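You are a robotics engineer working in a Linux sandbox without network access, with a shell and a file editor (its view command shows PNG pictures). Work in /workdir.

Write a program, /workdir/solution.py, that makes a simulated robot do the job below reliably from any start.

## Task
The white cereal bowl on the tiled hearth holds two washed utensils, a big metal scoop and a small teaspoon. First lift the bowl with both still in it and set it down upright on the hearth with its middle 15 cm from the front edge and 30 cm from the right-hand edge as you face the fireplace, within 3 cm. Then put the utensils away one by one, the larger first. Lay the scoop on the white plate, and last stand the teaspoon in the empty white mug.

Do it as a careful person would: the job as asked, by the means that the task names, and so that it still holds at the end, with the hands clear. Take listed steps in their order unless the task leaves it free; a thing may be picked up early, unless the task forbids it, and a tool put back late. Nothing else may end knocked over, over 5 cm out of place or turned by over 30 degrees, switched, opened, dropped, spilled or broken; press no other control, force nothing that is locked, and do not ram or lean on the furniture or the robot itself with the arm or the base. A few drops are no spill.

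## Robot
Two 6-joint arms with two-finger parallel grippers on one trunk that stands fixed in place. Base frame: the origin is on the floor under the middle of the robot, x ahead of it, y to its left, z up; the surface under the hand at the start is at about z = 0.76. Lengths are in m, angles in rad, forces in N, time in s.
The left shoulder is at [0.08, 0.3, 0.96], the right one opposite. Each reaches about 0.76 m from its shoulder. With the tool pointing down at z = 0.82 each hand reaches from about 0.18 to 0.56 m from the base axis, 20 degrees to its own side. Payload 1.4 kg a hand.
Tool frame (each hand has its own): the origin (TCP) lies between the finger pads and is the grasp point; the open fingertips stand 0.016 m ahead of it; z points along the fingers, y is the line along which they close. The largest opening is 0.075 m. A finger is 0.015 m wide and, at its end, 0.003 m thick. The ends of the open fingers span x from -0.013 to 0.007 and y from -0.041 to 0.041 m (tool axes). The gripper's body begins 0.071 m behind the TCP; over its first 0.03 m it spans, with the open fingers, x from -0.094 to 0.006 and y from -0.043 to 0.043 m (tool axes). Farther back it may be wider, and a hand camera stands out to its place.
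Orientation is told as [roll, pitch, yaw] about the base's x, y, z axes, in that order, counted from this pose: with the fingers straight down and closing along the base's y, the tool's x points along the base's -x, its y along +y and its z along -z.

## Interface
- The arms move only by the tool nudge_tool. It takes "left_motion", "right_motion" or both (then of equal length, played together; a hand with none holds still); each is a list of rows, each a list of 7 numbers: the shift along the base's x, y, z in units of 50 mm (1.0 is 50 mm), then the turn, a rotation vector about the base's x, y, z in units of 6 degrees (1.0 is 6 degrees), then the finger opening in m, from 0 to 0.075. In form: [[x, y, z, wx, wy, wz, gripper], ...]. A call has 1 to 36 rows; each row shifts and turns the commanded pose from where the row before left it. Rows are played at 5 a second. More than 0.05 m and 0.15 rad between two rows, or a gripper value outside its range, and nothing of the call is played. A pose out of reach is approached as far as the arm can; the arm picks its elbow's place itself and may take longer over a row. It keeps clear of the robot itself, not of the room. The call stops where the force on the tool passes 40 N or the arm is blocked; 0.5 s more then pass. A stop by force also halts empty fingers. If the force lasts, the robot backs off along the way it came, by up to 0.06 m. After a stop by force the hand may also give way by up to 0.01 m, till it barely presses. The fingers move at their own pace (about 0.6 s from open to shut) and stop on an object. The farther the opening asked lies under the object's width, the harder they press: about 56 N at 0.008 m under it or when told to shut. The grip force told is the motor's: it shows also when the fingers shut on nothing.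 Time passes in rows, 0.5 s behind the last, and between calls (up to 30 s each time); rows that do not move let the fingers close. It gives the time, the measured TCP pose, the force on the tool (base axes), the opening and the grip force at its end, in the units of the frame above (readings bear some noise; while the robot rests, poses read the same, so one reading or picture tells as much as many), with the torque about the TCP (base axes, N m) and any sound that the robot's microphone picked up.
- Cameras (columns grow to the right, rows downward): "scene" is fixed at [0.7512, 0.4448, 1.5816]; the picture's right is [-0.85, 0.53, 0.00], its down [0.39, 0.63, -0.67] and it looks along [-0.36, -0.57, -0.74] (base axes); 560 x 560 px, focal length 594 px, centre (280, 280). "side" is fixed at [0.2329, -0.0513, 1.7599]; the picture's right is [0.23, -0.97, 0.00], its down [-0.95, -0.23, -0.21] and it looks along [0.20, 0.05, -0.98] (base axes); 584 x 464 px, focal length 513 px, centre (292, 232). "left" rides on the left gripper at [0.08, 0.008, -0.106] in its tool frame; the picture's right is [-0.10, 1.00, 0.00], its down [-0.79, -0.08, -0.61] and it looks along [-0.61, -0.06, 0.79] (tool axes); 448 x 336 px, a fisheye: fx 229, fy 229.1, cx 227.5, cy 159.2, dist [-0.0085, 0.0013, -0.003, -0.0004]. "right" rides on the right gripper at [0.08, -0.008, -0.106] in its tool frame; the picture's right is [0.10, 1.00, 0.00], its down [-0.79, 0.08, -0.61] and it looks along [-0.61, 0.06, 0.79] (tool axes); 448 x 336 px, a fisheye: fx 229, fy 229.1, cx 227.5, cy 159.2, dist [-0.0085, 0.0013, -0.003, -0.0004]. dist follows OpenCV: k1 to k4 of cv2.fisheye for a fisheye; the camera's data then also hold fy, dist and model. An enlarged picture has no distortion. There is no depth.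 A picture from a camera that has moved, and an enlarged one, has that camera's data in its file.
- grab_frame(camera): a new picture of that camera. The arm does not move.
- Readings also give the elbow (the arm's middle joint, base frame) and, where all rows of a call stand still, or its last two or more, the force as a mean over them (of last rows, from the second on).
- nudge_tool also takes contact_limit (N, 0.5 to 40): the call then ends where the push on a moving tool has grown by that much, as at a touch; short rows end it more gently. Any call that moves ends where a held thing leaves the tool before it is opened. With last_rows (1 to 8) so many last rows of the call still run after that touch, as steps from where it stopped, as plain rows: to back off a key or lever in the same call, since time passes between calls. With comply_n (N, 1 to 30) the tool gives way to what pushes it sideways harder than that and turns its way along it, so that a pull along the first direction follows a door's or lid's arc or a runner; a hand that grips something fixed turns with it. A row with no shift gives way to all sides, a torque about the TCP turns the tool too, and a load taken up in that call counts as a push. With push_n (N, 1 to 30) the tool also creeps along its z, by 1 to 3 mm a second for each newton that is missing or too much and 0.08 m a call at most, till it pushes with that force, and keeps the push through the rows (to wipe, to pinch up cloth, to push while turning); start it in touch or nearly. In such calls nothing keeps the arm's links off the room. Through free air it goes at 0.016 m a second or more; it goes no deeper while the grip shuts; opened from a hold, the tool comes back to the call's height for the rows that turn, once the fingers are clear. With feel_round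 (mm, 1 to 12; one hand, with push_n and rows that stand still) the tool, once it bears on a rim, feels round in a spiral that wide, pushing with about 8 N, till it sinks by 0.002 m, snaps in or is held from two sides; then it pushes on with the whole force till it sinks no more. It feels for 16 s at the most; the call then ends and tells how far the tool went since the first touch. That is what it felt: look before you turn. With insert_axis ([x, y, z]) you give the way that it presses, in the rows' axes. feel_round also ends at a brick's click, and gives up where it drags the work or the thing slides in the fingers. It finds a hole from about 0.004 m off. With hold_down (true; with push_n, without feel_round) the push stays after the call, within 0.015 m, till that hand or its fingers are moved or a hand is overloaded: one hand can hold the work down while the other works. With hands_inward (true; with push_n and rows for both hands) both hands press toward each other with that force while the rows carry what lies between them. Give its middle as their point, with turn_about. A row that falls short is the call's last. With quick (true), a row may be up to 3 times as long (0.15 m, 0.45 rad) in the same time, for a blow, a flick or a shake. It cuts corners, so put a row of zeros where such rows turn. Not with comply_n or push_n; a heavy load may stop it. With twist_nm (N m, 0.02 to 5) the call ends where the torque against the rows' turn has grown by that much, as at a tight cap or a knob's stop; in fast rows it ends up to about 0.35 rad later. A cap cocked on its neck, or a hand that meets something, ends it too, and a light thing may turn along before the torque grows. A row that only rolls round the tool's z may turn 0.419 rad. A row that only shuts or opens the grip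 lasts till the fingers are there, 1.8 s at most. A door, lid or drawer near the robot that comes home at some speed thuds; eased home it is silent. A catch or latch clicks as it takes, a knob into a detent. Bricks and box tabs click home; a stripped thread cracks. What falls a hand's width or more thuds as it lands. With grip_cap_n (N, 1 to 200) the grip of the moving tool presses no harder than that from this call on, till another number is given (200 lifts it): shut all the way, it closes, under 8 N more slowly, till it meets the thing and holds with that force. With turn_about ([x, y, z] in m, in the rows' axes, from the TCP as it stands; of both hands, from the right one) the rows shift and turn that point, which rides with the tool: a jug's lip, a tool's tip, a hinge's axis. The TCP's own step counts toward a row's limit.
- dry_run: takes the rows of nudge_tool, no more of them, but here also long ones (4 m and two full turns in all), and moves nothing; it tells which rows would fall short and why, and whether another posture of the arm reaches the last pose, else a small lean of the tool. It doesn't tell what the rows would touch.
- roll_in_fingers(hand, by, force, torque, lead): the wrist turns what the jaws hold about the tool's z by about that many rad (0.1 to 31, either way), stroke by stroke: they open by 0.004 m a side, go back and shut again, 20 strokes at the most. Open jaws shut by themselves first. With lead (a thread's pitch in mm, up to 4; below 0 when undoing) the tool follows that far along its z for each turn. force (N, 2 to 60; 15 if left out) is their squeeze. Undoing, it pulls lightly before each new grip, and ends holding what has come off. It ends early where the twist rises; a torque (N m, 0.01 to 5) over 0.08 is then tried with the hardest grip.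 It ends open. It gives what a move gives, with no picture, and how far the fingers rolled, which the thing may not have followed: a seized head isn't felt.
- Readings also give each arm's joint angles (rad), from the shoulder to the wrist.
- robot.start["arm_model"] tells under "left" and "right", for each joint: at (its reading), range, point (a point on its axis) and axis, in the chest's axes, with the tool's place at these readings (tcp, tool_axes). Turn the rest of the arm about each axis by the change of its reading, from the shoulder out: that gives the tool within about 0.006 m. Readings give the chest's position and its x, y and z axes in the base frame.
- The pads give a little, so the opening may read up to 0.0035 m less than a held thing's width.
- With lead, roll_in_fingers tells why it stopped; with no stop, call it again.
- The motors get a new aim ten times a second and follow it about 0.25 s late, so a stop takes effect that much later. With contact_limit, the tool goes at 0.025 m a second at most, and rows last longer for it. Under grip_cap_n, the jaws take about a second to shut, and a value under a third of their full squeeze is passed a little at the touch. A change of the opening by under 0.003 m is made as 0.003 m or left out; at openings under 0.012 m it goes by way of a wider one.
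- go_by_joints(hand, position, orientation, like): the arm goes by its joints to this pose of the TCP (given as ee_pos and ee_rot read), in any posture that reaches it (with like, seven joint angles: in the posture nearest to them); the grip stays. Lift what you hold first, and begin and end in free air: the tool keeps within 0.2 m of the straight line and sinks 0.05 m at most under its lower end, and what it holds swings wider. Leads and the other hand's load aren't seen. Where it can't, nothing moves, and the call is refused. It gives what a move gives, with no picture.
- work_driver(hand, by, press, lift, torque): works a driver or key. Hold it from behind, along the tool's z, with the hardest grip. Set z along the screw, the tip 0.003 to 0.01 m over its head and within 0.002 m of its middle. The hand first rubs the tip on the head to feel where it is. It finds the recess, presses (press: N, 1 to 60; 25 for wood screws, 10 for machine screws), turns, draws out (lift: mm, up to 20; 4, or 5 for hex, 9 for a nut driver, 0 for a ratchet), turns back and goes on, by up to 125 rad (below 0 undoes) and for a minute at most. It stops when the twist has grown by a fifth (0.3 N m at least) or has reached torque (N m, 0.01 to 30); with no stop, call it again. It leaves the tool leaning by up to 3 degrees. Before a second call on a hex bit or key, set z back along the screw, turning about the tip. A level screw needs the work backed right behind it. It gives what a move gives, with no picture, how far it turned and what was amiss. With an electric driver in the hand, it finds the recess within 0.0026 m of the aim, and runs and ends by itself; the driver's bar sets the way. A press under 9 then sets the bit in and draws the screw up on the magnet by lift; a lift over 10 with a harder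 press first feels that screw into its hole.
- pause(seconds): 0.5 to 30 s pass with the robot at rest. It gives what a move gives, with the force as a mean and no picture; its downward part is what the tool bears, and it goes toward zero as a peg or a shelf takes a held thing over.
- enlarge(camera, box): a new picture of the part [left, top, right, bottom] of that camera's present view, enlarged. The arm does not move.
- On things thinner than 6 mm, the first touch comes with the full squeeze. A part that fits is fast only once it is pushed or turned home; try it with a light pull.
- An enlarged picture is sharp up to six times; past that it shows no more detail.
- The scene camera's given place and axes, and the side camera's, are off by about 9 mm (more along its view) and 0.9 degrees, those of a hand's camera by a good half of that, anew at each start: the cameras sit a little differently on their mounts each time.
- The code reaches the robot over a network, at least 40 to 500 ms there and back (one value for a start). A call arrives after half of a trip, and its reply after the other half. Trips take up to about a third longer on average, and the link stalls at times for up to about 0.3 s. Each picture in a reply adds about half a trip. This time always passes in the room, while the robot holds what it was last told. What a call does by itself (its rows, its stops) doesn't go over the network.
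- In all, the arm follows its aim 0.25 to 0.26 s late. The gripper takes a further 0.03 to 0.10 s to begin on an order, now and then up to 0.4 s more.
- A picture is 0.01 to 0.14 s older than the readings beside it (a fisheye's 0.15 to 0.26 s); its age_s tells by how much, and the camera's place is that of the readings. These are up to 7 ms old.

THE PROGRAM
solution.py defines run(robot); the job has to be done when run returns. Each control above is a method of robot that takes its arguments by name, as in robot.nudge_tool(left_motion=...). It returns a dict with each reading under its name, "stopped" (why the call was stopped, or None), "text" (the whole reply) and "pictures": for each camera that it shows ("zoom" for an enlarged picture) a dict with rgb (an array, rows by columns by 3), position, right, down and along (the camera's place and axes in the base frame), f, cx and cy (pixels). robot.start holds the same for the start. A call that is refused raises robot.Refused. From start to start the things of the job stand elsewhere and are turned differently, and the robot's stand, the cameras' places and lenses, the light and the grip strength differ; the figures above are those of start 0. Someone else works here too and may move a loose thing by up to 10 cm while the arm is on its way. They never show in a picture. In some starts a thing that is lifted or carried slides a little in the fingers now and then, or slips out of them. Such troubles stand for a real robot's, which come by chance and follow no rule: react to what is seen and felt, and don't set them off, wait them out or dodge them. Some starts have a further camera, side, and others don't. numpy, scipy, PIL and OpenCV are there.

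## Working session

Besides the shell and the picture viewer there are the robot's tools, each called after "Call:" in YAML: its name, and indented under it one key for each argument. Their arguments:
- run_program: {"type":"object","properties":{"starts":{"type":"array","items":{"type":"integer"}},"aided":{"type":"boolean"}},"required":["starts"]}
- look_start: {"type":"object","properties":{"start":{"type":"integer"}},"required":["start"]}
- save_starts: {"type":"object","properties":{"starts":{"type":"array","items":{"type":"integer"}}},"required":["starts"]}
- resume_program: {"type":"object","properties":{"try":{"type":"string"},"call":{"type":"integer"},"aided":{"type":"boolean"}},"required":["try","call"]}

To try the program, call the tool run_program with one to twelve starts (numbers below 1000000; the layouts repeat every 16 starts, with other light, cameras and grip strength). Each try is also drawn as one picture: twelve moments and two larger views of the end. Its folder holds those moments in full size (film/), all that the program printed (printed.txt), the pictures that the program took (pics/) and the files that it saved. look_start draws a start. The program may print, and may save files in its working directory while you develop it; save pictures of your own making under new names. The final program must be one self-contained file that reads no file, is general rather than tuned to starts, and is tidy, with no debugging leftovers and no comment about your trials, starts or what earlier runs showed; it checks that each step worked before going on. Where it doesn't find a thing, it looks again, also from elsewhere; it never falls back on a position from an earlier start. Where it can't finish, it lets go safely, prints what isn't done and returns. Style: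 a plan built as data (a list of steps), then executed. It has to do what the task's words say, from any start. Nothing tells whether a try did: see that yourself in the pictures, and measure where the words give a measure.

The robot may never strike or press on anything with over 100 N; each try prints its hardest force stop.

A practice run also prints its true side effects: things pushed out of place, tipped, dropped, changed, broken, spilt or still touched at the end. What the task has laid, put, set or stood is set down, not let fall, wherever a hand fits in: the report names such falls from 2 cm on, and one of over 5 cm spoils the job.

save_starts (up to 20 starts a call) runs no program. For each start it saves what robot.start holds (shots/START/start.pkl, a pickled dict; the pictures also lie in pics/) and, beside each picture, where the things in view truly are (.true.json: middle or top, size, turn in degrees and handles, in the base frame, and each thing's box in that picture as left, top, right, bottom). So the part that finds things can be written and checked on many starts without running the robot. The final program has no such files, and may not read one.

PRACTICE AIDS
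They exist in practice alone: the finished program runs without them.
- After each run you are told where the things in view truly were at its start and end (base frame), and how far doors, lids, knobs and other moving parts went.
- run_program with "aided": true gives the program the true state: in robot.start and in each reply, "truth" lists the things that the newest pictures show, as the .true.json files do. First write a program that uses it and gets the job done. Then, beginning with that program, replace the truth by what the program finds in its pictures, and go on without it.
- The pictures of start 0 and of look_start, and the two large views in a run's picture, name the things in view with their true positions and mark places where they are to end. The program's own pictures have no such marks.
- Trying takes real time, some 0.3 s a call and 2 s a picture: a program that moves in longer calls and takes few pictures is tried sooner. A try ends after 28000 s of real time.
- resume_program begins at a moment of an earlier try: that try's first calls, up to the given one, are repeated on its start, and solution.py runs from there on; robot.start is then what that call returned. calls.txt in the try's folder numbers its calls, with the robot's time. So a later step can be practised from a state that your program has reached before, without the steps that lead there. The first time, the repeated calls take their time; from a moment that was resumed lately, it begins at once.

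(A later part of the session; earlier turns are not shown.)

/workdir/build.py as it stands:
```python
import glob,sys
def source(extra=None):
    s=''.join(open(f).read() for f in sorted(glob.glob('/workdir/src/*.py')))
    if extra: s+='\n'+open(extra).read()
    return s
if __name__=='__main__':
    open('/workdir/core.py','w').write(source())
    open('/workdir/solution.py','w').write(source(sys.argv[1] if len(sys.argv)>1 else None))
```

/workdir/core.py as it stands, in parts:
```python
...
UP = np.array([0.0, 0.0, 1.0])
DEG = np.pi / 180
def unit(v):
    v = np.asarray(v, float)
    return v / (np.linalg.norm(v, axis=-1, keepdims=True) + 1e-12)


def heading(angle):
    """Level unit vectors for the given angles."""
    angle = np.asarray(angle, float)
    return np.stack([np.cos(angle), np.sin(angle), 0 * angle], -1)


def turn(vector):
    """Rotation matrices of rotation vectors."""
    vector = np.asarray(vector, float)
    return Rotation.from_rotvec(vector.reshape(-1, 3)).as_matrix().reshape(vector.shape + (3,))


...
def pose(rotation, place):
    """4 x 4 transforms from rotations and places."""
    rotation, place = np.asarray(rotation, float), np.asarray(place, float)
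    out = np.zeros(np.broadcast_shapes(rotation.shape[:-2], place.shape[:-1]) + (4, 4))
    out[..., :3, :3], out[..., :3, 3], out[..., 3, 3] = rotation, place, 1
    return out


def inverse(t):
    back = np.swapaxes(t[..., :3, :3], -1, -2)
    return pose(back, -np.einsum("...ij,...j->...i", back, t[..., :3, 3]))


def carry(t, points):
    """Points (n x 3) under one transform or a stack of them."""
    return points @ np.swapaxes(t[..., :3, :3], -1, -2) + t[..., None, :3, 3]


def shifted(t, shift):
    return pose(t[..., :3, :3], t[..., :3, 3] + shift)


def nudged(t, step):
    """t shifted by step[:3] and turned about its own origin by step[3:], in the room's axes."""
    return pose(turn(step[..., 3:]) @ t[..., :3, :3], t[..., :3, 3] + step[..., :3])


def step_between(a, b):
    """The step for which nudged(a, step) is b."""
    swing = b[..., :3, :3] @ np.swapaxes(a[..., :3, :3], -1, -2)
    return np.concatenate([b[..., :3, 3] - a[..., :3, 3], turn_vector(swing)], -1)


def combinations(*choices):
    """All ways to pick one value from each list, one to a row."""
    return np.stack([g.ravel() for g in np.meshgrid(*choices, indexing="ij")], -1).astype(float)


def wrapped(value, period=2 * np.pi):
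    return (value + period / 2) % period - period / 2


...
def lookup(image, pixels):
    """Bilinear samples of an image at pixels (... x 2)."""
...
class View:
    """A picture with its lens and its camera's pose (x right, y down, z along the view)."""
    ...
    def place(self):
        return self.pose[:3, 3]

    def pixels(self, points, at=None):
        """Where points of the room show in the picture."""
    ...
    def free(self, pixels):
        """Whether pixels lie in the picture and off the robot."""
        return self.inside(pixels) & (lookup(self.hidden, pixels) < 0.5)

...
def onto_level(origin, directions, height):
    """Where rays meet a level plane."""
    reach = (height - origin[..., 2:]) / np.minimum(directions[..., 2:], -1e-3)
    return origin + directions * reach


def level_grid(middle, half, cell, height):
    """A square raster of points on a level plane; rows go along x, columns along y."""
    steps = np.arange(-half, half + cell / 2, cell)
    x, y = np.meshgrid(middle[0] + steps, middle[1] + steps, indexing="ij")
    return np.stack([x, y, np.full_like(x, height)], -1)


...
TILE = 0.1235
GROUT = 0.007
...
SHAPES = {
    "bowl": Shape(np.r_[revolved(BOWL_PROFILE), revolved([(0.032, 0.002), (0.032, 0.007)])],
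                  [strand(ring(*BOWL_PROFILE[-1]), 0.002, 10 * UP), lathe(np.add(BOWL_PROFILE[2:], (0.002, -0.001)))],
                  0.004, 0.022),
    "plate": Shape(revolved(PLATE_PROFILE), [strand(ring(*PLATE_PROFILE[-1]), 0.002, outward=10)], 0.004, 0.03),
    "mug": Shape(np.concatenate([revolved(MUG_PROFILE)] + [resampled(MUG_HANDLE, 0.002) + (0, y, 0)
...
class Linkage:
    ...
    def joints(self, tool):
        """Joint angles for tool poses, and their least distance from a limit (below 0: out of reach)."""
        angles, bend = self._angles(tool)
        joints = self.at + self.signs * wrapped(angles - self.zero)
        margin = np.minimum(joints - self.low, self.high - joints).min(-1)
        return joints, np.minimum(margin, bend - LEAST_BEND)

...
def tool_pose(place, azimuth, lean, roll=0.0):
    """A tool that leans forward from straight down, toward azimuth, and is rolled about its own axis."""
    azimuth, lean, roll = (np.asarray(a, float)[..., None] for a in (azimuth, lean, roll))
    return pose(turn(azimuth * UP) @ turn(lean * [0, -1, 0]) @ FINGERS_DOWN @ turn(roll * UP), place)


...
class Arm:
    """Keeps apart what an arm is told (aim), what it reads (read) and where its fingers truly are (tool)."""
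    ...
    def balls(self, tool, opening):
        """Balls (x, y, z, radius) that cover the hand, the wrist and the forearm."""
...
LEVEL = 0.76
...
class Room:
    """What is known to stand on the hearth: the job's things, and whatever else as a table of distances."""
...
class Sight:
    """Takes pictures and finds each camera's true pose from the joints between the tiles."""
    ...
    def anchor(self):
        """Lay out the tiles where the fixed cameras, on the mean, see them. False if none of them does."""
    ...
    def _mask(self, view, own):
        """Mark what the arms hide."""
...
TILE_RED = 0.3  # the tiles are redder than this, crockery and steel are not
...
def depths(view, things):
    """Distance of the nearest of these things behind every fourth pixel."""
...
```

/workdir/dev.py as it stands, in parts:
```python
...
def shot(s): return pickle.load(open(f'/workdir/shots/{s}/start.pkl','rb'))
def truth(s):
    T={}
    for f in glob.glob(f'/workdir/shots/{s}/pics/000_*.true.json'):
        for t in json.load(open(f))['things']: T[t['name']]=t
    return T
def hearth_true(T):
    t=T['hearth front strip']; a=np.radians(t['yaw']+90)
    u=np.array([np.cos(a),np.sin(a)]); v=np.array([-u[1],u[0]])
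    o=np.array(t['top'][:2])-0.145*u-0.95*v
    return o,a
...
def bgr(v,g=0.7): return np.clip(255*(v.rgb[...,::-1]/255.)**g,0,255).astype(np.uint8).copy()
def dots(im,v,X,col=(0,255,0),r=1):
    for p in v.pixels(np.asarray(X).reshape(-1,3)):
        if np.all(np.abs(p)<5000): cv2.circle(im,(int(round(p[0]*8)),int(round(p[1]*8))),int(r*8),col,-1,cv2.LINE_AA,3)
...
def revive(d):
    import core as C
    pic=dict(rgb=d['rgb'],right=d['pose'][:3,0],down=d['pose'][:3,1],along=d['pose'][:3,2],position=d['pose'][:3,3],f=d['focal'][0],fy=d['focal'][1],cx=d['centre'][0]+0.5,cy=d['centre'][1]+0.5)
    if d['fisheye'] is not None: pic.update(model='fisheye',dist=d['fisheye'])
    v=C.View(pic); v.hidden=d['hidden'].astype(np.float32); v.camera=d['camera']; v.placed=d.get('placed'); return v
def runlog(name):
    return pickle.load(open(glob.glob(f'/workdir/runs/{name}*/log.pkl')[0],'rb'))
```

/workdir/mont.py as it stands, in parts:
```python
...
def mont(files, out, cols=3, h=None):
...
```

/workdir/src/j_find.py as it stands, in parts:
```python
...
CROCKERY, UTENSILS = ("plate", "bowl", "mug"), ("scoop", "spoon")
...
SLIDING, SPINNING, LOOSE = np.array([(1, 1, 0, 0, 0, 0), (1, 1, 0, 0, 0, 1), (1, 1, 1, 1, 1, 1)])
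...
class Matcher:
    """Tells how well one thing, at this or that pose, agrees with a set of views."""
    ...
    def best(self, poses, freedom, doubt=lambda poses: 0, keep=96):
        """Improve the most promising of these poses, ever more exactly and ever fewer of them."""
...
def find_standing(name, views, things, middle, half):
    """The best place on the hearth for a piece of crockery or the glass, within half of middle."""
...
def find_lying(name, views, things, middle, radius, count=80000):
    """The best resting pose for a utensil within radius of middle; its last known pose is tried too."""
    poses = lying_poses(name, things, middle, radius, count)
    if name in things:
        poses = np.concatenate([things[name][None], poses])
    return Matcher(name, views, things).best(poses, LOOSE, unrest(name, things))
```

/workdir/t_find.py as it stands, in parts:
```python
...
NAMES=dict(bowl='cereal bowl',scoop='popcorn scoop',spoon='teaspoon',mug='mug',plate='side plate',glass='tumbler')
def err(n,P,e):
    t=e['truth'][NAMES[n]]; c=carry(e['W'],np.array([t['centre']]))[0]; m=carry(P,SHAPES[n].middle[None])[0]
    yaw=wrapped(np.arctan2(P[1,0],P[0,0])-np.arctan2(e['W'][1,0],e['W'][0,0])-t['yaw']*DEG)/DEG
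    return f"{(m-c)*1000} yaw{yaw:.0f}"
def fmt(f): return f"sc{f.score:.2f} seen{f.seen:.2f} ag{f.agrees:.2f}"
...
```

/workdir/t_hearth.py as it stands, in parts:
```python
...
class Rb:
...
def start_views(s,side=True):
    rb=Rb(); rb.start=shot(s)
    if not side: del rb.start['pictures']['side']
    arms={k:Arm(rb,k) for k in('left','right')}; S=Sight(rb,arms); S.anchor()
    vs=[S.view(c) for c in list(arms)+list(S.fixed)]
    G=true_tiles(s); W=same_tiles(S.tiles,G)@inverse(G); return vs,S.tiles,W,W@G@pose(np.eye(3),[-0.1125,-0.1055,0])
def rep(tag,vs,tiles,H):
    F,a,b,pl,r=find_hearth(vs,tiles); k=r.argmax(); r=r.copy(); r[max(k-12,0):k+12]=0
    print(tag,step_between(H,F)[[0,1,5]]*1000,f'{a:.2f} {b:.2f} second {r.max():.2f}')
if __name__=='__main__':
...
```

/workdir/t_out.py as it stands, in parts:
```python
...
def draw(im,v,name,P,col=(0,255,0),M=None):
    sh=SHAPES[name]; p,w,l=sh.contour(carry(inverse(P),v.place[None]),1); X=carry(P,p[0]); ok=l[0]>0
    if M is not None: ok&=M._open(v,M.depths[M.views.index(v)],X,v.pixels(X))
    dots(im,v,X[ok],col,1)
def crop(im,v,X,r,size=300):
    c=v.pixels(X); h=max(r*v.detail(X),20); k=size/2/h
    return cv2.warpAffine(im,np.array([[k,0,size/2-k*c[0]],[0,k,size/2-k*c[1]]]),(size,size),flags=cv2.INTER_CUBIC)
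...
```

```bash
cd /workdir && cat > t_h2.py <<'E'
from t_hearth import *; from mont import mont
for s in range(16):
    o,a=hearth_true(truth(s)); H=pose(turn(a*UP),np.r_[o,0.76]); T=truth(s); hp=lambda n:carry(inverse(H),np.array([T[n]['centre']]))[0,:2]*100
    print(s,'yaw',round(a/DEG),'robot',carry(inverse(H),np.zeros((1,3)))[0,:2]*100,'bowl',hp('cereal bowl'),'plate',hp('side plate'),'mug',hp('mug'))
ims=[]
for run in ['007_start9','010_start22','010_start18']:
    es=[e for e in runlog(run) if e['tag'].startswith(('survey','start'))]; H=es[-1]['H']
    for d in es[1]['views']+es[2]['views'][:1]:
        v=revive(d); g=carry(H,level_grid((0.25,0.1),0.5,0.003,0)); px=v.pixels(g)
        im=(lookup(bgr(v),px)*v.free(px)[...,None]).astype(np.uint8)[::-1,::-1].copy(); cv2.drawMarker(im,(200,250),(0,255,0)); ims.append(im)
mont(ims,'v/a.png',4)
E
python t_h2.py
```

```text
0 yaw 0 robot [-30.  55.] bowl [36.  47.4] plate [19.3 70.2] mug [10.4 49. ]
1 yaw 0 robot [-30.  55.] bowl [36.  63.8] plate [14.8 83.2] mug [ 9.9 58.5]
2 yaw 0 robot [-30.  55.] bowl [27.8 53. ] plate [13.  80.8] mug [ 8.2 51.8]
3 yaw 45 robot [-25.  80.] bowl [53.2 53. ] plate [41.3 73. ] mug [19.3 54.8]
4 yaw 0 robot [-35.  50.] bowl [36.  63.7] plate [18.3 94.9] mug [11.9 73.3]
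5 yaw 0 robot [-30.  55.] bowl [30.4 53. ] plate [20.9 75.5] mug [11.1 47.3]
6 yaw 0 robot [-35.  60.] bowl [36. 57.] plate [20.6 81.1] mug [10.1 45.3]
7 yaw 0 robot [-30.  55.] bowl [36.  46.8] plate [11.9 71.1] mug [18.9 45.5]
8 yaw 0 robot [-25.  50.] bowl [45.9 53. ] plate [21.  80.1] mug [ 8.5 56.8]
9 yaw 0 robot [-25.  60.] bowl [46.8 53. ] plate [27.4 81.9] mug [15.1 58.9]
10 yaw 45 robot [-25.  70.] bowl [55.2 53.1] plate [43.1 73. ] mug [20.9 52.3]
11 yaw 0 robot [-25.  50.] bowl [44.8 53. ] plate [20.4 80.1] mug [15.5 51.1]
12 yaw 0 robot [-25.  60.] bowl [29. 53.] plate [22.8 78. ] mug [ 3.8 48.4]
13 yaw 0 robot [-25.  60.] bowl [36.  61.3] plate [15.2 89.8] mug [13.  53.5]
14 yaw 0 robot [-30.  55.] bowl [36.  56.5] plate [12.5 73.7] mug [11. 54.]
15 yaw 0 robot [-35.  50.] bowl [31.9 53. ] plate [18.9 78.2] mug [ 5.3 50.8]
```

View /workdir/v/a.png

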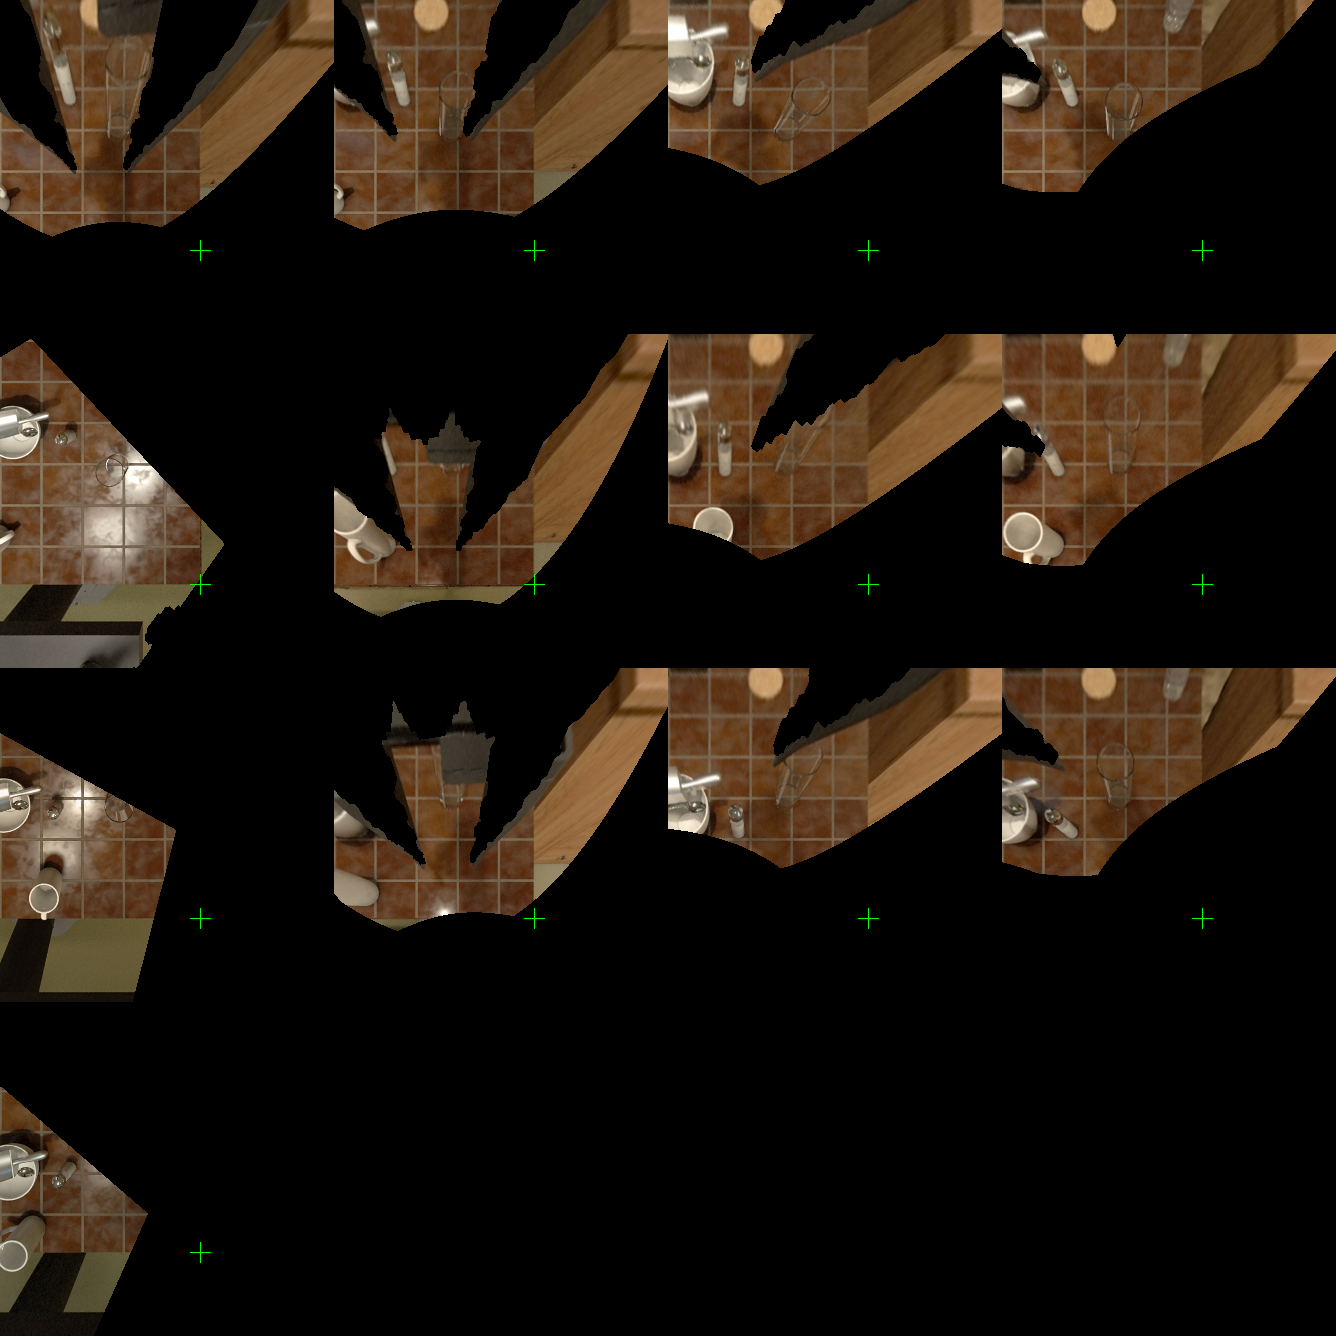

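```bash
cd /workdir && cat > src/k_hearth.py <<'E'

# ----------------------------------------------------------------------------- the hearth's edges and what else stands on it

def joints_end(views, axes):
    """Where along x the joints that run that way begin, and how plainly the views show that."""
    cell = 0.003
    places = np.arange(-1.4, 1.4, cell)
    points = carry(axes, combinations(places, np.arange(-10, 11) * TILE, 0).reshape(len(places), -1, 3))
    aside = 1.3 * GROUT * axes[:3, 1]
    present, absent = np.zeros((2,) + points.shape[:2])
    for view in views:
        pixels = [view.pixels(points + k * aside) for k in (-1, 0, 1)]
        good = view.free(pixels[0]) & view.free(pixels[2]) & (np.linalg.norm(pixels[2] - pixels[0], axis=-1) > 3.5)
        before, middle, after = (lookup(view.red, part) for part in pixels)
        grout = np.clip((np.minimum(before, after) - middle - 0.04) / 0.08, 0, 1)
        present, absent = present + good * grout, absent + good * (1 - grout)
    real = present.sum(0) * cell > 0.25
    balance = np.tanh(present - 0.4 * absent)[:, real].sum(1)
    start = np.argmin(np.cumsum(balance))
    span = int(0.05 / cell)
    return places[start] + cell / 2, min(np.sum(balance[start:start + span]), -np.sum(balance[:start][-span:])) / span


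def find_hearth(views, tiles):
    """A frame on the hearth's front right corner (x inward, y to the left), and how plain the edges are."""
    axes = tiles @ pose(turn(np.arange(4)[:, None] * np.pi / 2 * UP), (0, 0, 0))
    places, plainness = np.array([joints_end(views, frame) for frame in axes]).T
    front = np.argmax(plainness * (inverse(axes)[:, 0, 3] < places))
    both = [front, (front + 1) % 4]
    return axes[front] @ pose(np.eye(3), np.r_[places[both], 0]), plainness[both]
E
python build.py; python - <<'E'
s=open('/workdir/t_hearth.py').read()
s=s.replace("F,a,b,pl,r=find_hearth(vs,tiles); k=r.argmax(); r=r.copy(); r[max(k-12,0):k+12]=0","F,(a,b)=find_hearth(vs,tiles)").replace(" second {r.max():.2f}","")
open('/workdir/t_hearth.py','w').write(s)
E
export OMP_NUM_THREADS=1 OPENBLAS_NUM_THREADS=1; (python t_hearth.py s > v/o1.txt 2>&1 &  python t_hearth.py r > v/o2.txt 2>&1; wait); paste v/o1.txt v/o2.txt | column -t -s$'\t'
```

```text
bash: column: command not found
```

```bash
cd /workdir && paste v/o1.txt v/o2.txt
```

```text
0 [-1.5 -1.   0. ] 1.80 1.76	007_start00 [-1.5  2.   0. ] 3.60 2.84
1 [-1.5  1.5  0. ] 1.52 1.11	007_start01 [-1.5 -1.   0. ] 5.63 2.93
2 [-1.5  2.   0. ] 1.84 1.12	007_start90 [-1.5  2.   0. ] 4.09 3.27
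3 [-84.9  82.    0. ] 3.70 0.34	007_start91 [-1.5  2.   0. ] 5.89 3.69
4 [-1.5 -1.5  0. ] 4.30 0.65	010_start170 [-1.5  2.   0. ] 3.80 2.65
5 [-1.5 -1.1  0. ] 1.54 1.04	010_start171 [-1.5 -1.   0. ] 5.99 3.79
6 [-1.5  2.   0. ] 3.79 2.72	010_start180 [-1.5  2.   0. ] 4.13 2.66
7 [-1.5 -1.  -0. ] 2.99 1.00	010_start181 [-4.5  2.   0. ] 5.71 2.66
8 [-1.  -1.5  0. ] 1.94 1.74	010_start190 [-21.7  19.3   0. ] 4.37 1.26
9 [-1. -1.  0.] 2.16 1.53	010_start191 [-4.6  2.4  0. ] 4.07 1.79
10 [-80.6  77.8   0. ] 2.25 0.64	010_start200 [-1.5  2.   0. ] 5.78 2.30
11 [-1.5  1.5  0. ] 2.28 1.06	010_start201 [-1.5  2.   0. ] 7.40 2.33
12 [-1.5 -1.   0. ] 0.58 1.63	010_start220 [-1.5  2.   0. ] 7.38 1.77
13 [-1.5 -1.   0. ] 2.17 2.36	010_start221 [-1.5  2.   0. ] 8.43 1.77
14 [-1.5 -1.   0. ] 1.57 1.14	010_start240 [-1.5  2.   0. ] 3.44 3.34
15 [-1.5  1.5 -0. ] 4.48 1.33	010_start241 [-1.5 -1.   0. ] 5.83 3.60
	010_start250 [ 650.5    7.7 1570.8] 3.33 0.76
	010_start251 [-1.5  2.   0. ] 5.17 3.69
	010_start260 [-4.6  2.4  0. ] 4.33 1.90
	010_start261 [-2.5  0.3  0. ] 4.32 2.44
```

```bash
cd /workdir && python - <<'E'
s=open('src/k_hearth.py').read()
s=s.replace('''    real = present.sum(0) * cell > 0.25
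    balance = np.tanh(present - 0.4 * absent)[:, real].sum(1)
''','''    balance = np.tanh(2 * present / (1 + 0.15 * absent)) - 0.45 * np.tanh(2 * (present + absent))
    running = np.cumsum(balance, 0) * cell
    balance = balance[:, np.max(running - np.minimum.accumulate(running), 0) > 0.08].sum(1)
''')
s+='''

def find_clutter(views, things, hearth):
    """Distances, on the room's raster, to whatever else stands on the hearth: all that no view sees through."""
    axes = [np.arange(low, high + 1e-6, Room.CELL) for low, high in zip(Room.LOW, Room.HIGH)]
    cells = np.stack(np.meshgrid(*axes, indexing="ij"), -1)
    points = cells[:, :, 2:15]
    clear, blocked = np.zeros((2,) + points.shape[:-1])
    for view in views:
        pixels = view.pixels(points)
        behind = carry(inverse(hearth), onto_level(view.place, unit(points - view.place), LEVEL))
        columns, rows = np.moveaxis((np.clip(pixels, 0, view.size - 1) / 4).astype(int), -1, 0)
        known = cv2.erode(depths(view, things), np.ones((3, 3), np.uint8))[rows, columns] < 5
        red, light = lookup(view.red, pixels), lookup(view.log, pixels)[..., 1]
        good = view.free(pixels) & ~known & np.all(behind[..., :2] > 0.01, -1) & (view.place[2] - points[..., 2] > 0.05)
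        on_joint = np.abs(wrapped(behind[..., :2] - JOINTS, TILE)).min(-1) < GROUT
        tile = (red > TILE_RED) & (red < 1.0)
        clear += good & tile
        blocked += good & ~tile & ~on_joint & (light > 3.5)
    return cells, clear, blocked
'''
s=s.replace('def find_clutter','JOINTS = np.array([0.114, 0.105])\n\n\ndef find_clutter')
open('src/k_hearth.py','w').write(s)
E
python build.py; export OMP_NUM_THREADS=1 OPENBLAS_NUM_THREADS=1; (python t_hearth.py s > v/o1.txt 2>&1 &  python t_hearth.py r > v/o2.txt 2>&1; wait); paste v/o1.txt v/o2.txt
cat > t_clut.py <<'E'
from t_find import *
ims=[]
for run,side in [('010_start20',1),('010_start20',0),('010_start18',1),('010_start18',0),('010_start19',0),('010_start25',0),('010_start22',0),('010_start24',0)]:
    es=[e for e in runlog(run) if e['tag'].startswith(('survey','start'))]; e=es[-1]; H=e['H']
    vs=[revive(d) for x in es for d in x['views'] if (side or d['camera']!='side')]; th=dict(e['things']); t=time.time()
    cells,clear,blocked=find_clutter(vs,th,H); occ=(clear==0)&(blocked>=2); unk=(clear==0)&(blocked<2)
    h=lambda m:(m*np.arange(2,15)).max(-1)
    sup=np.cumprod(clear==0,-1)>0
    im=np.dstack([h(unk)*8,h(occ&sup)*18,h(occ)*18]).astype(np.uint8)[::-1,::-1]; im=cv2.resize(im,None,fx=3,fy=3,interpolation=0).copy()
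    for n,P in th.items():
        for p in carry(P,SHAPES[n].balls[:,:3]): im[int((1.155-p[0])*300),int((0.805-p[1])*300)]=255
    ims.append(im[:280]); print(time.time()-t)
mont(ims,'v/a.png',3)
E
python t_clut.py | tail -1
```

```text
0 [-1.5 -1.   0. ] 1.96 1.34	007_start00 [-1.5 -1.   0. ] 3.09 2.01
1 [-1.5  1.5  0. ] 1.60 0.83	007_start01 [-1.5 -1.   0. ] 3.64 2.09
2 [-1.5  2.   0. ] 1.31 0.97	007_start90 [-1.5 -1.   0. ] 2.13 2.19
3 [-78.5  75.7   0. ] 2.53 0.21	007_start91 [-1.5 -1.   0. ] 3.73 2.31
4 [-1.5 -1.5  0. ] 4.28 0.43	010_start170 [-1.5  2.   0. ] 3.35 2.09
5 [-1.5 -1.1  0. ] 1.16 0.92	010_start171 [-1.5 -1.   0. ] 3.77 2.34
6 [-1.5 -1.   0. ] 3.71 2.21	010_start180 [-1.5  2.   0. ] 3.71 2.21
7 [  1.4 167.   -0. ] 3.34 0.58	010_start181 [-4.5  2.   0. ] 3.93 2.21
8 [-1.  -1.5  0. ] 1.43 1.26	010_start190 [-11.    8.7   0. ] 1.85 1.36
9 [-1. -1.  0.] 1.04 0.82	010_start191 [-0.3 -1.8  0. ] 1.90 1.59
10 [-19.1  16.3   0. ] 1.10 0.28	010_start200 [-1.5 -1.   0. ] 4.06 1.62
11 [-1.5  1.5  0. ] 2.26 0.94	010_start201 [-1.5 -1.   0. ] 4.23 1.62
12 [-1.5 -1.   0. ] 0.02 0.87	010_start220 [-1.5  2.   0. ] 4.90 1.51
13 [-1.5 -1.   0. ] 1.17 1.62	010_start221 [-1.5  2.   0. ] 4.92 1.51
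14 [-1.5 -1.   0. ] 1.71 0.91	010_start240 [-1.5 -1.   0. ] 2.56 2.12
15 [-1.5  1.5 -0. ] 3.01 0.74	010_start241 [-1.5 -1.   0. ] 3.86 2.29
	010_start250 [-1.5 -1.   0. ] 3.21 2.20
	010_start251 [-1.5 -1.   0. ] 3.29 2.26
	010_start260 [-2.5  0.3  0. ] 2.46 1.47
	010_start261 [-0.3 -1.8  0. ] 2.60 1.84
0.6017932891845703
```

View /workdir/v/a.png

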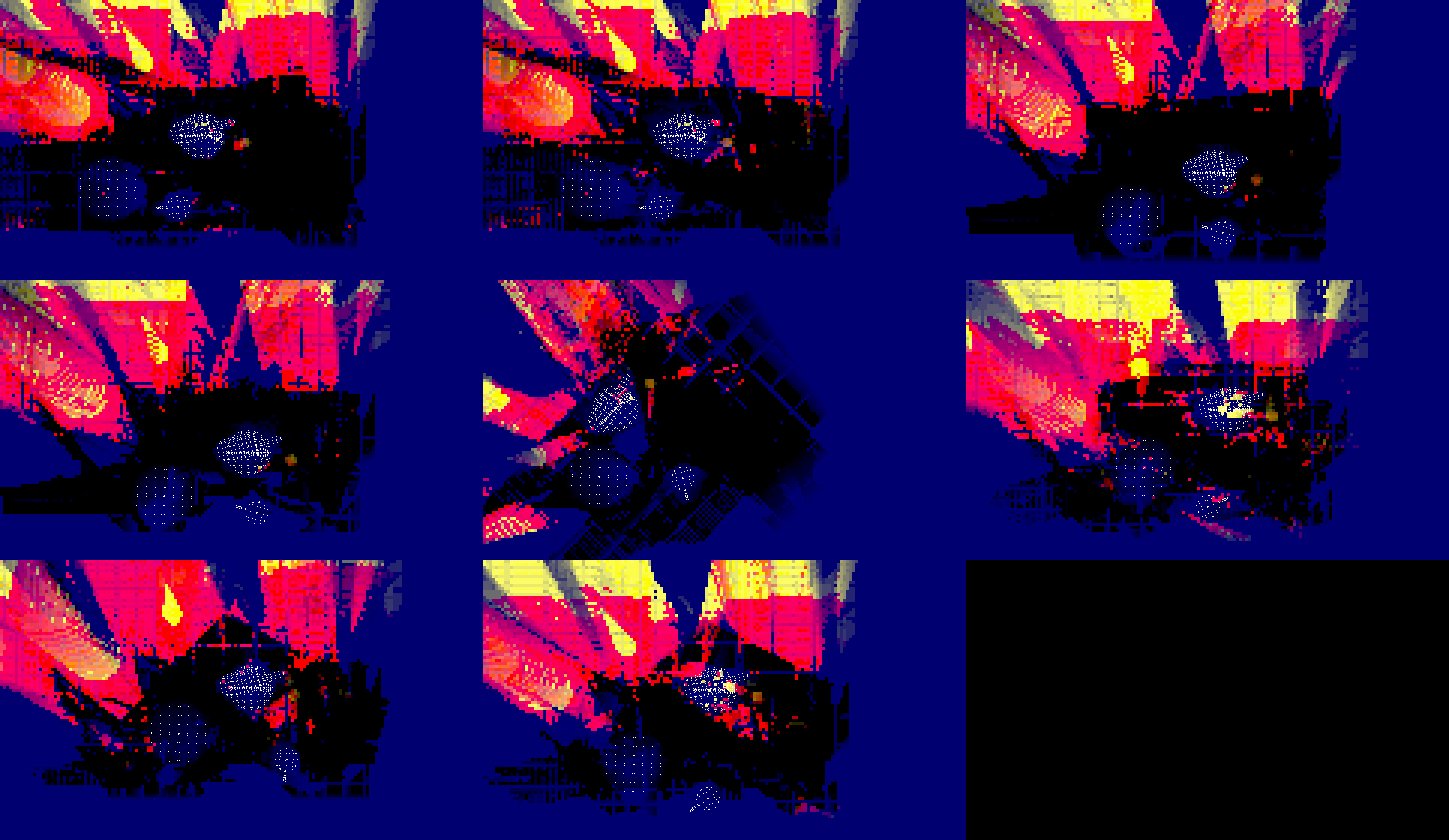

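```bash
cd /workdir && cat > t_pose.py <<'E'
from t_hearth import *; from mont import mont
rb=Rb(); rb.start=shot(0); arms={k:Arm(rb,k) for k in('left','right')}; np.set_printoptions(precision=2)
a=arms['left']; print(a.link.low,a.link.high); S=Sight(rb,arms); S.anchor(); ims=[]
v=View(rb.start['pictures']['left']); v.pose=a.camera; S._mask(v,'left')
for p in [([0.4,0.3,1.08],0,0.0,0),([0.36,0.2,1.08],-0.3,-0.2,0),([0.42,0.12,1.08],-0.5,0.0,0),([0.55,0.1,1.08],-0.4,0.6,1.5),([0.55,0.1,1.08],-0.4,0.6,-1.5),([0.55,0.1,1.1],-0.4,0.9,2.6),([0.6,0.1,1.12],-0.4,0.9,-2.6),([0.55,0.35,1.12],0.1,0.8,2.6),([0.5,0.25,1.05],-0.1,0.3,1.2),([0.5,0.25,1.05],-0.1,0.3,-1.2),([0.58,0.25,1.05],-0.1,0.6,2.0),([0.58,0.25,1.05],-0.1,0.6,-2.0)]:
    T=tool_pose(*p); q,m=a.link.joints(T); print(p,q,m); v.pose=T@a.mount
    g=level_grid((0.5,0),0.7,0.005,0.76); px=v.pixels(g); d=v.place-g; r=np.linalg.norm(d,axis=-1)
    im=cv2.applyColorMap(np.clip(np.arcsin(d[...,2]/r)/DEG*255/90,0,255).astype(np.uint8),cv2.COLORMAP_JET)*v.free(px)[...,None]
    cv2.rectangle(im,(80,100),(230,205),(255,255,255)); im=im[::-1,::-1].copy(); cv2.putText(im,str(p),(2,270),0,0.4,(255,255,255)); ims.append(im)
mont(ims,'v/a.png',4)
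E
python t_pose.py
```

```text
[-2.58 -1.54  0.03 -1.54  0.03 -2.06] [3.02 2.06 3.05 1.54 3.11 2.06]
([0.4, 0.3, 1.08], 0, 0.0, 0) [0.   0.67 0.49 1.99 1.57 0.  ] -0.4493696930883406
([0.36, 0.2, 1.08], -0.3, -0.2, 0) [0.32 0.84 0.24 2.26 1.57 0.02] -0.7250436613651028
([0.42, 0.12, 1.08], -0.5, 0.0, 0) [ 0.47  0.87  0.24  2.03  1.57 -0.03] -0.9427869193970202
([0.55, 0.1, 1.08], -0.4, 0.6, 1.5) [ 0.49  0.59  0.81  1.14  1.62 -1.43] 0.049435162047721914
([0.55, 0.1, 1.08], -0.4, 0.6, -1.5) [0.29 0.6  0.8  1.15 1.51 1.41] 0.036356202035769725
([0.55, 0.1, 1.1], -0.4, 0.9, 2.6) [ 0.44  0.17  1.64  0.43  1.6  -2.57] -0.5135349454044578
([0.6, 0.1, 1.12], -0.4, 0.9, -2.6) [0.29 0.38 1.3  0.57 1.48 2.53] -0.4691364092869188
([0.55, 0.35, 1.12], 0.1, 0.8, 2.6) [-0.04  0.1   1.56  0.68  1.62 -2.56] -0.49615198734643373
([0.5, 0.25, 1.05], -0.1, 0.3, 1.2) [ 0.21  0.55  0.85  1.44  1.6  -1.09] 0.093629470639912
([0.5, 0.25, 1.05], -0.1, 0.3, -1.2) [0.01 0.54 0.87 1.43 1.55 1.12] 0.10382583720074057
([0.58, 0.25, 1.05], -0.1, 0.6, 2.0) [ 0.19  0.4   1.27  0.87  1.62 -1.92] 0.1352740361081266
([0.58, 0.25, 1.05], -0.1, 0.6, -2.0) [-0.    0.41  1.26  0.87  1.51  1.92] 0.14301511336410577
```

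View /workdir/v/a.png

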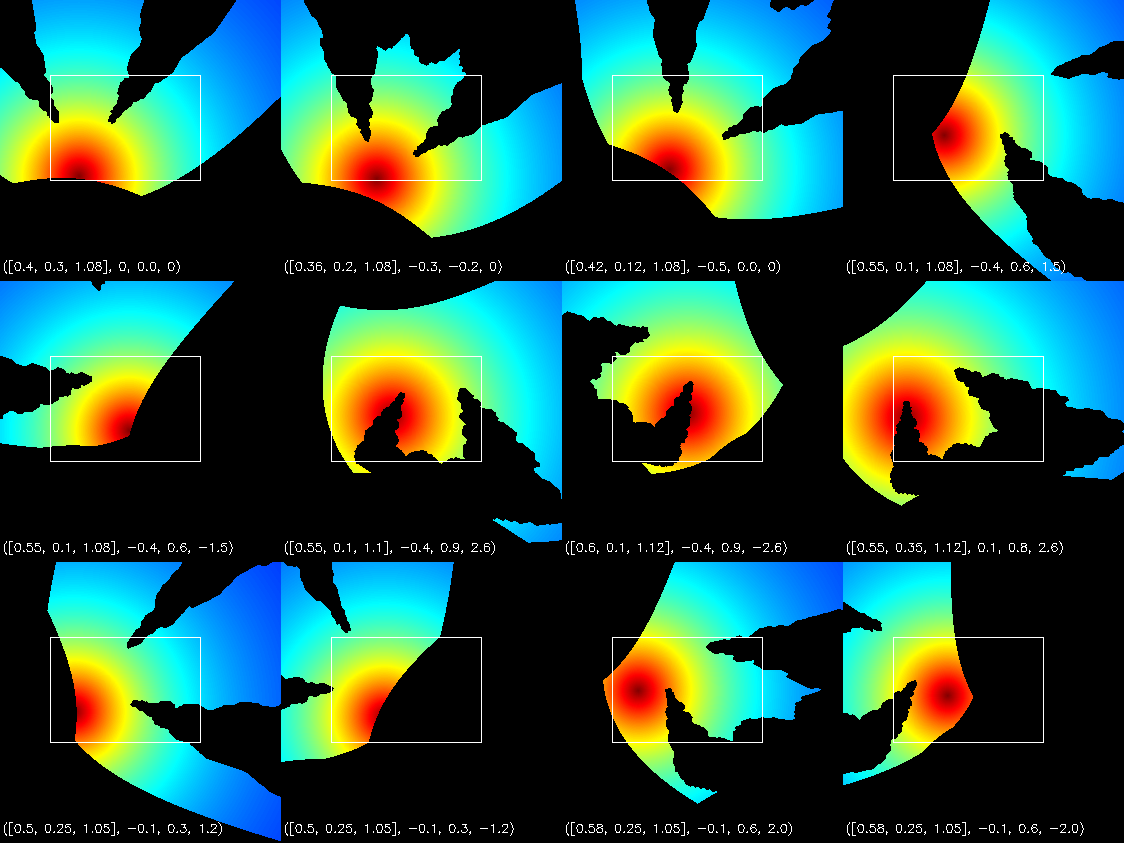

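```bash
cd /workdir && cat >> src/j_find.py <<'E'


def find_held(name, views, things, tool, held):
    """The best pose for a thing in the fingers, which may have swung or slid from held (in the tool frame)."""
    rng = np.random.default_rng(0)
    count, loose = (20000, 1) if name in UTENSILS else (2000, 0.35)
    steps = rng.normal(size=(count, 6)) * [0.005, 0.003, 0.005, 0.12 * loose, 0.3 * loose, 0.15 * loose]
    own = rng.normal(size=(count, 6)) * {"spoon": (0.006, 0, 0, 1.2, 0, 0), "scoop": (0.006, 0, 0, 0.25, 0, 0)}.get(name, 0)
    expected = tool @ held
    poses = tool @ nudged(np.eye(4), steps) @ held @ nudged(np.eye(4), own)
    poses[0] = expected
    pinch = carry(inverse(held), np.zeros((1, 3))) * ((1, 0, 0) if name in UTENSILS else 1)

    def doubt(poses):
        slid = np.linalg.norm(carry(poses, pinch) - carry(expected, pinch), axis=-1)[:, 0]
        return 4 * np.maximum(slid - 0.008, 0) + 0.03 * np.linalg.norm(step_between(expected, poses)[:, 3:], axis=1)

    return Matcher(name, views, things).best(poses, LOOSE, doubt, keep=64 if name in UTENSILS else 8)


def find_in_mug(views, things):
    """The best pose for the teaspoon with its tip on the mug's bottom."""
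    rng = np.random.default_rng(0)
    count, mug = 20000, things["mug"][:3, 3]
    tips = mug + 0.009 * UP + heading(rng.uniform(0, 2 * np.pi, count)) * rng.uniform(0, 0.032, (count, 1))
    rims = mug + 0.095 * UP + heading(rng.uniform(0, 2 * np.pi, count)) * 0.033
    down = unit(tips - rims)
    across = unit(np.cross(down, heading(rng.uniform(0, 2 * np.pi, count))))
    poses = pose(np.stack([down, across, np.cross(down, across)], -1), tips - 0.07 * down)

    def doubt(poses):
        tips = carry(poses, np.array([[0.07, 0, 0]]))[:, 0] - mug
        return 12 * (np.maximum(np.hypot(tips[:, 0], tips[:, 1]) - 0.036, 0) + np.maximum(np.abs(tips[:, 2] - 0.009) - 0.006, 0))

    return Matcher("spoon", views, things).best(poses, LOOSE, doubt, keep=32)
E
python build.py; cat > t_stat.py <<'E'
from t_find import *
def axis_err(n,P,e):
    t=e['truth'][NAMES[n]]; return err(n,P,e)+f" tilt{np.degrees(np.arccos(abs(P[2,2]))):.0f}/{t['tilt']}"
for run in sys.argv[2:]:
    L=[e for e in runlog(run) if 'things' in e]; side=sys.argv[1]=='1'; print('==',run,side)
    th=pickle.load(open(f'v/th_{run}.pkl','rb')) if os.path.exists(f'v/th_{run}.pkl') else dict(L[0]['things'])
    for e in L:
        vs=[revive(d) for d in e['views'] if side or d['camera']!='side']; tag=e['tag']; verb,_,n=tag.partition(' '); out=[]
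        C=lambda n:carry(e['W'],np.array([e['truth'][NAMES[n]]['centre']]))[0]
        th={k:e['things'][k] for k in CROCKERY}
        if verb in('lifted','over'):
            f=find_held(n,vs,{k:v for k,v in th.items() if k!=n},e['tool'],e['load'][n]); out.append(f'held {fmt(f)} {axis_err(n,f.at,e)}')
            if n!='bowl' and verb=='lifted': th['bowl']=find_standing('bowl',vs,th,C('bowl'),0.03).at; th[n]=f.at; g=find_lying(n,vs,{k:v for k,v in th.items() if k!=n},C('bowl'),0.05,30000); out.append(f'ABSENT {fmt(g)}')
            if verb=='over' and n!='bowl': d={'scoop':'plate','spoon':'mug'}[n]; th[n]=f.at; g=find_standing(d,vs,th,C(d),0.12); out.append(f'{d} {fmt(g)} {err(d,g.at,e)}')
        elif verb=='before' or tag=='after bowl':
            f=find_standing('bowl',vs,th,C('bowl'),0.12); th['bowl']=f.at; out.append(f'bowl {fmt(f)}')
            m='scoop' if n=='bowl' else n; f=find_lying(m,vs,th,C('bowl'),0.05,50000); out.append(f'{m} {fmt(f)} {axis_err(m,f.at,e)}')
            if verb=='before' and n!='bowl': th[m]=f.at; g=find_held(n,vs,th,e['tool'],inverse(shifted(e['tool'],-0.06*unit(UP-e['tool'][:3,2])))@f.at); out.append(f'EMPTY {fmt(g)}')
        elif tag=='after scoop':
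            th['plate']=find_standing('plate',vs,th,C('plate'),0.03).at; f=find_lying('scoop',vs,th,C('plate'),0.05,50000); out.append(f'{fmt(f)} {axis_err(n,f.at,e)}')
        elif tag=='after spoon':
            th['mug']=find_standing('mug',vs,th,C('mug'),0.03).at; f=find_in_mug(vs,th); out.append(f'{fmt(f)} {axis_err(n,f.at,e)}')
        if out: print(tag,'|',' | '.join(out),flush=True)
E
export OMP_NUM_THREADS=1 OPENBLAS_NUM_THREADS=1; (python t_stat.py 1 010_start20 010_start25 > v/o1.txt 2>&1 &  python t_stat.py 0 010_start24 010_start18 > v/o2.txt 2>&1; wait); cat v/o1.txt v/o2.txt
```

```text
== 010_start20 True
before bowl | bowl sc0.38 seen1.38 ag0.50 | scoop sc0.83 seen2.12 ag0.68 [-1.9  1.7 -1.5] yaw-0 tilt9/21
lifted bowl | held sc0.42 seen1.22 ag0.60 [-3.1 -1.4  0.3] yaw88 tilt3/3
over bowl | held sc0.30 seen1.08 ag0.52 [0.7 1.2 0.7] yaw92 tilt3/4
after bowl | bowl sc0.34 seen0.99 ag0.60 | scoop sc0.70 seen1.54 ag0.79 [ 1.1 -1.1 -2.3] yaw1 tilt8/20
before scoop | bowl sc0.32 seen1.18 ag0.52 | scoop sc0.72 seen1.89 ag0.68 [ 0.9 -0.9 -1.8] yaw1 tilt8/20 | EMPTY sc0.21 seen1.85 ag0.33
lifted scoop | held sc0.69 seen1.67 ag0.72 [ 0.2 -0.9 -1.9] yaw1 tilt10/22 | ABSENT sc0.18 seen1.80 ag0.32
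over scoop | held sc0.75 seen1.76 ag0.68 [-3.2  2.  -2.9] yaw0 tilt14/14 | plate sc0.64 seen1.16 ag0.79 [-2.8 -0.1  2.5] yaw124
after scoop | sc0.65 seen1.55 ag0.75 [-4.5  2.2 -1.8] yaw-0 tilt12/0
before spoon | bowl sc0.48 seen0.93 ag0.82 | spoon sc0.89 seen1.61 ag0.86 [-2.5 -0.3 -2. ] yaw1 tilt7/2 | EMPTY sc0.27 seen1.54 ag0.40
lifted spoon | held sc0.58 seen1.16 ag0.86 [-2.   0.5 -0.2] yaw7 tilt83/72 | ABSENT sc0.29 seen1.45 ag0.38
over spoon | held sc0.81 seen2.82 ag0.50 [ 2.8 10.6 23.8] yaw71 tilt80/96 | mug sc1.01 seen2.31 ag0.65 [ -1.1 -35.1   2.5] yaw178
after spoon | sc0.37 seen0.90 ag0.69 [-3.   0.6  2.9] yaw13 tilt87/96
== 010_start25 True
before bowl | bowl sc0.17 seen1.13 ag0.37 | scoop sc0.46 seen1.79 ag0.52 [-1.1  1.9 -1.8] yaw1 tilt9/21
lifted bowl | held sc0.12 seen0.83 ag0.33 [-3.5  3.   2.3] yaw90 tilt4/7
over bowl | held sc0.25 seen0.96 ag0.47 [-1.8 -1.8 -0.6] yaw97 tilt9/9
after bowl | bowl sc0.38 seen0.94 ag0.68 | scoop sc0.60 seen1.28 ag0.79 [-1.5  1.9 -0.8] yaw-0 tilt9/6
before scoop | bowl sc0.47 seen1.15 ag0.68 | scoop sc0.66 seen1.61 ag0.70 [-1.2  0.6 -1. ] yaw-0 tilt9/6 | EMPTY sc0.16 seen1.76 ag0.32
lifted scoop | held sc0.60 seen1.41 ag0.72 [-1.8  2.9 -2. ] yaw0 tilt5/16 | ABSENT sc0.06 seen0.94 ag0.26
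over scoop | held sc1.19 seen2.69 ag0.73 [-0.2  1.8 -1.7] yaw-1 tilt9/3 | plate sc1.01 seen1.69 ag0.84 [-2.5 -1.6  2.5] yaw9
after scoop | sc0.55 seen1.45 ag0.73 [-0.7  1.3 -1. ] yaw0 tilt6/6
before spoon | bowl sc0.40 seen0.90 ag0.71 | spoon sc0.65 seen1.25 ag0.78 [-3.  -2.9 -3.3] yaw1 tilt14/9 | EMPTY sc0.29 seen0.79 ag0.55
lifted spoon | held sc0.23 seen0.41 ag0.75 [-1.9 -0.3 -2.9] yaw1 tilt12/9 | ABSENT sc0.40 seen0.92 ag0.71
over spoon | held sc0.57 seen1.58 ag0.57 [-3.1 -3.5  1.2] yaw-83 tilt87/91 | mug sc1.18 seen2.61 ag0.66 [-2.6 -0.7  2.5] yaw-0
after spoon | sc0.23 seen0.59 ag0.66 [-2.5  2.5  0.7] yaw3 tilt74/73
== 010_start24 False
before bowl | bowl sc0.22 seen0.88 ag0.47 | scoop sc0.34 seen1.15 ag0.56 [-0.2  2.4  0.3] yaw2 tilt9/21
lifted bowl | held sc0.21 seen0.78 ag0.47 [-2.5 -1.6  0.8] yaw95 tilt6/7
over bowl | held sc0.26 seen0.77 ag0.59 [ 0.7 -0.2  4. ] yaw86 tilt9/8
after bowl | bowl sc0.17 seen0.47 ag0.64 | scoop sc0.27 seen0.71 ag0.75 [-7.4 -4.4 -9.3] yaw-0 tilt14/20
before scoop | bowl sc0.25 seen0.77 ag0.57 | scoop sc0.33 seen1.23 ag0.54 [-2.7  2.5 -2.8] yaw-1 tilt12/20 | EMPTY sc0.02 seen0.97 ag0.20
lifted scoop | held sc0.27 seen1.07 ag0.51 [ 0.1  3.9 -0.6] yaw3 tilt9/17 | ABSENT sc0.13 seen1.05 ag0.31
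over scoop | held sc0.71 seen1.82 ag0.69 [ 0.1  1.3 -1.5] yaw1 tilt17/14 | plate sc0.66 seen1.01 ag0.91 [-3.7 -1.7  2.5] yaw-161
after scoop | sc0.36 seen0.78 ag0.86 [6.2 4.7 8.3] yaw1 tilt16/6
before spoon | bowl sc0.42 seen0.73 ag0.86 | spoon sc0.94 seen1.78 ag0.83 [-3.7 -1.5 -2.8] yaw2 tilt12/6 | EMPTY sc0.38 seen1.36 ag0.49
lifted spoon | held sc0.49 seen1.18 ag0.73 [  4.5 -13.    5.1] yaw-5 tilt84/89 | ABSENT sc0.38 seen1.54 ag0.44
over spoon | held sc0.52 seen1.30 ag0.66 [-2.  -4.6 -4.2] yaw-73 tilt87/95 | mug sc0.76 seen1.40 ag0.77 [-2.1 -2.1  2.5] yaw-1
after spoon | sc0.20 seen0.51 ag0.60 [-21.5  21.9   4.7] yaw-31 tilt88/96
== 010_start18 False
before bowl | bowl sc0.26 seen0.88 ag0.54 | scoop sc0.47 seen1.29 ag0.67 [-1.6  1.8 -1.8] yaw-0 tilt10/21
lifted bowl | held sc0.25 seen0.77 ag0.57 [-4.4 -1.8 -2. ] yaw93 tilt4/6
over bowl | held sc0.17 seen0.74 ag0.46 [-7.6  0.7 -3.2] yaw100 tilt10/6
after bowl | bowl sc0.17 seen0.48 ag0.66 | scoop sc0.31 seen0.73 ag0.72 [-1.6  3.2  0.6] yaw0 tilt15/6
before scoop | bowl sc0.17 seen0.45 ag0.65 | scoop sc0.31 seen0.85 ag0.62 [-3.2  2.6 -1.3] yaw0 tilt11/6 | EMPTY sc0.11 seen0.54 ag0.40
lifted scoop | held sc0.27 seen0.54 ag0.75 [-3.   1.4 -1.5] yaw-1 tilt1/13 | ABSENT sc0.16 seen0.48 ag0.53
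over scoop | held sc0.31 seen0.69 ag0.66 [-0.5  0.3 -1.7] yaw-2 tilt20/13 | plate sc0.38 seen0.64 ag0.83 [-4.3  1.2  2.5] yaw139
after scoop | sc0.33 seen0.66 ag0.81 [-0.1 -3.8  3.8] yaw-2 tilt15/6
before spoon | bowl sc0.37 seen0.72 ag0.84 | spoon sc0.87 seen1.69 ag0.81 [-1.5 -3.5  3.7] yaw-0 tilt31/34 | EMPTY sc0.49 seen1.41 ag0.61
lifted spoon | held sc0.64 seen1.25 ag0.78 [-2.4 -3.8 -5.4] yaw7 tilt89/91 | ABSENT sc0.67 seen1.32 ag0.77
over spoon | held sc0.94 seen2.03 ag0.69 [-0.  -6.8 -9. ] yaw8 tilt86/91 | mug sc0.84 seen1.78 ag0.68 [-25.2 -19.4   2.5] yaw114
```

```bash
cd /workdir && cat > t_v.py <<'E'
from t_find import *
ims=[]
for run,tag in [('010_start20','over spoon'),('010_start24','lifted spoon'),('010_start25','lifted spoon'),('010_start25','over spoon')]:
    e=[e for e in runlog(run) if e['tag']==tag][0]; vs=[revive(d) for d in e['views']]; vs=[v for v in vs if v.camera in('left','right') or v.focal[0]>1000]; th={k:e['things'][k] for k in CROCKERY}; n='spoon'
    f=find_held(n,vs,th,e['tool'],e['load'][n]); print(fmt(f),err(n,f.at,e),[v.placed for v in vs],e['width'])
    c=carry(e['W'],np.array([e['truth'][NAMES[n]]['centre']]))
    for v in vs:
        im=bgr(v); im[v.hidden>0.5]//=np.array([1,2,2],np.uint8); draw(im,v,n,f.at); dots(im,v,c,(0,0,255),3); draw(im,v,'mug',th['mug'],(255,255,0))
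        ims.append(crop(im,v,c[0],0.11,370))
mont(ims,'v/a.png',3)
E
python t_v.py
```

```text
sc0.46 seen1.17 ag0.74 [-3.6  1.6  0.4] yaw17 [None, None, False] 0.0027
sc0.50 seen1.28 ag0.70 [  4.5 -13.3   4.8] yaw-4 [None, None, True] 0.002
sc0.23 seen0.41 ag0.75 [-1.9 -0.3 -2.9] yaw1 [None, None, True] 0.0078
sc0.40 seen0.87 ag0.70 [-2.4  1.3  0.8] yaw125 [None, None, True] 0.0078
```

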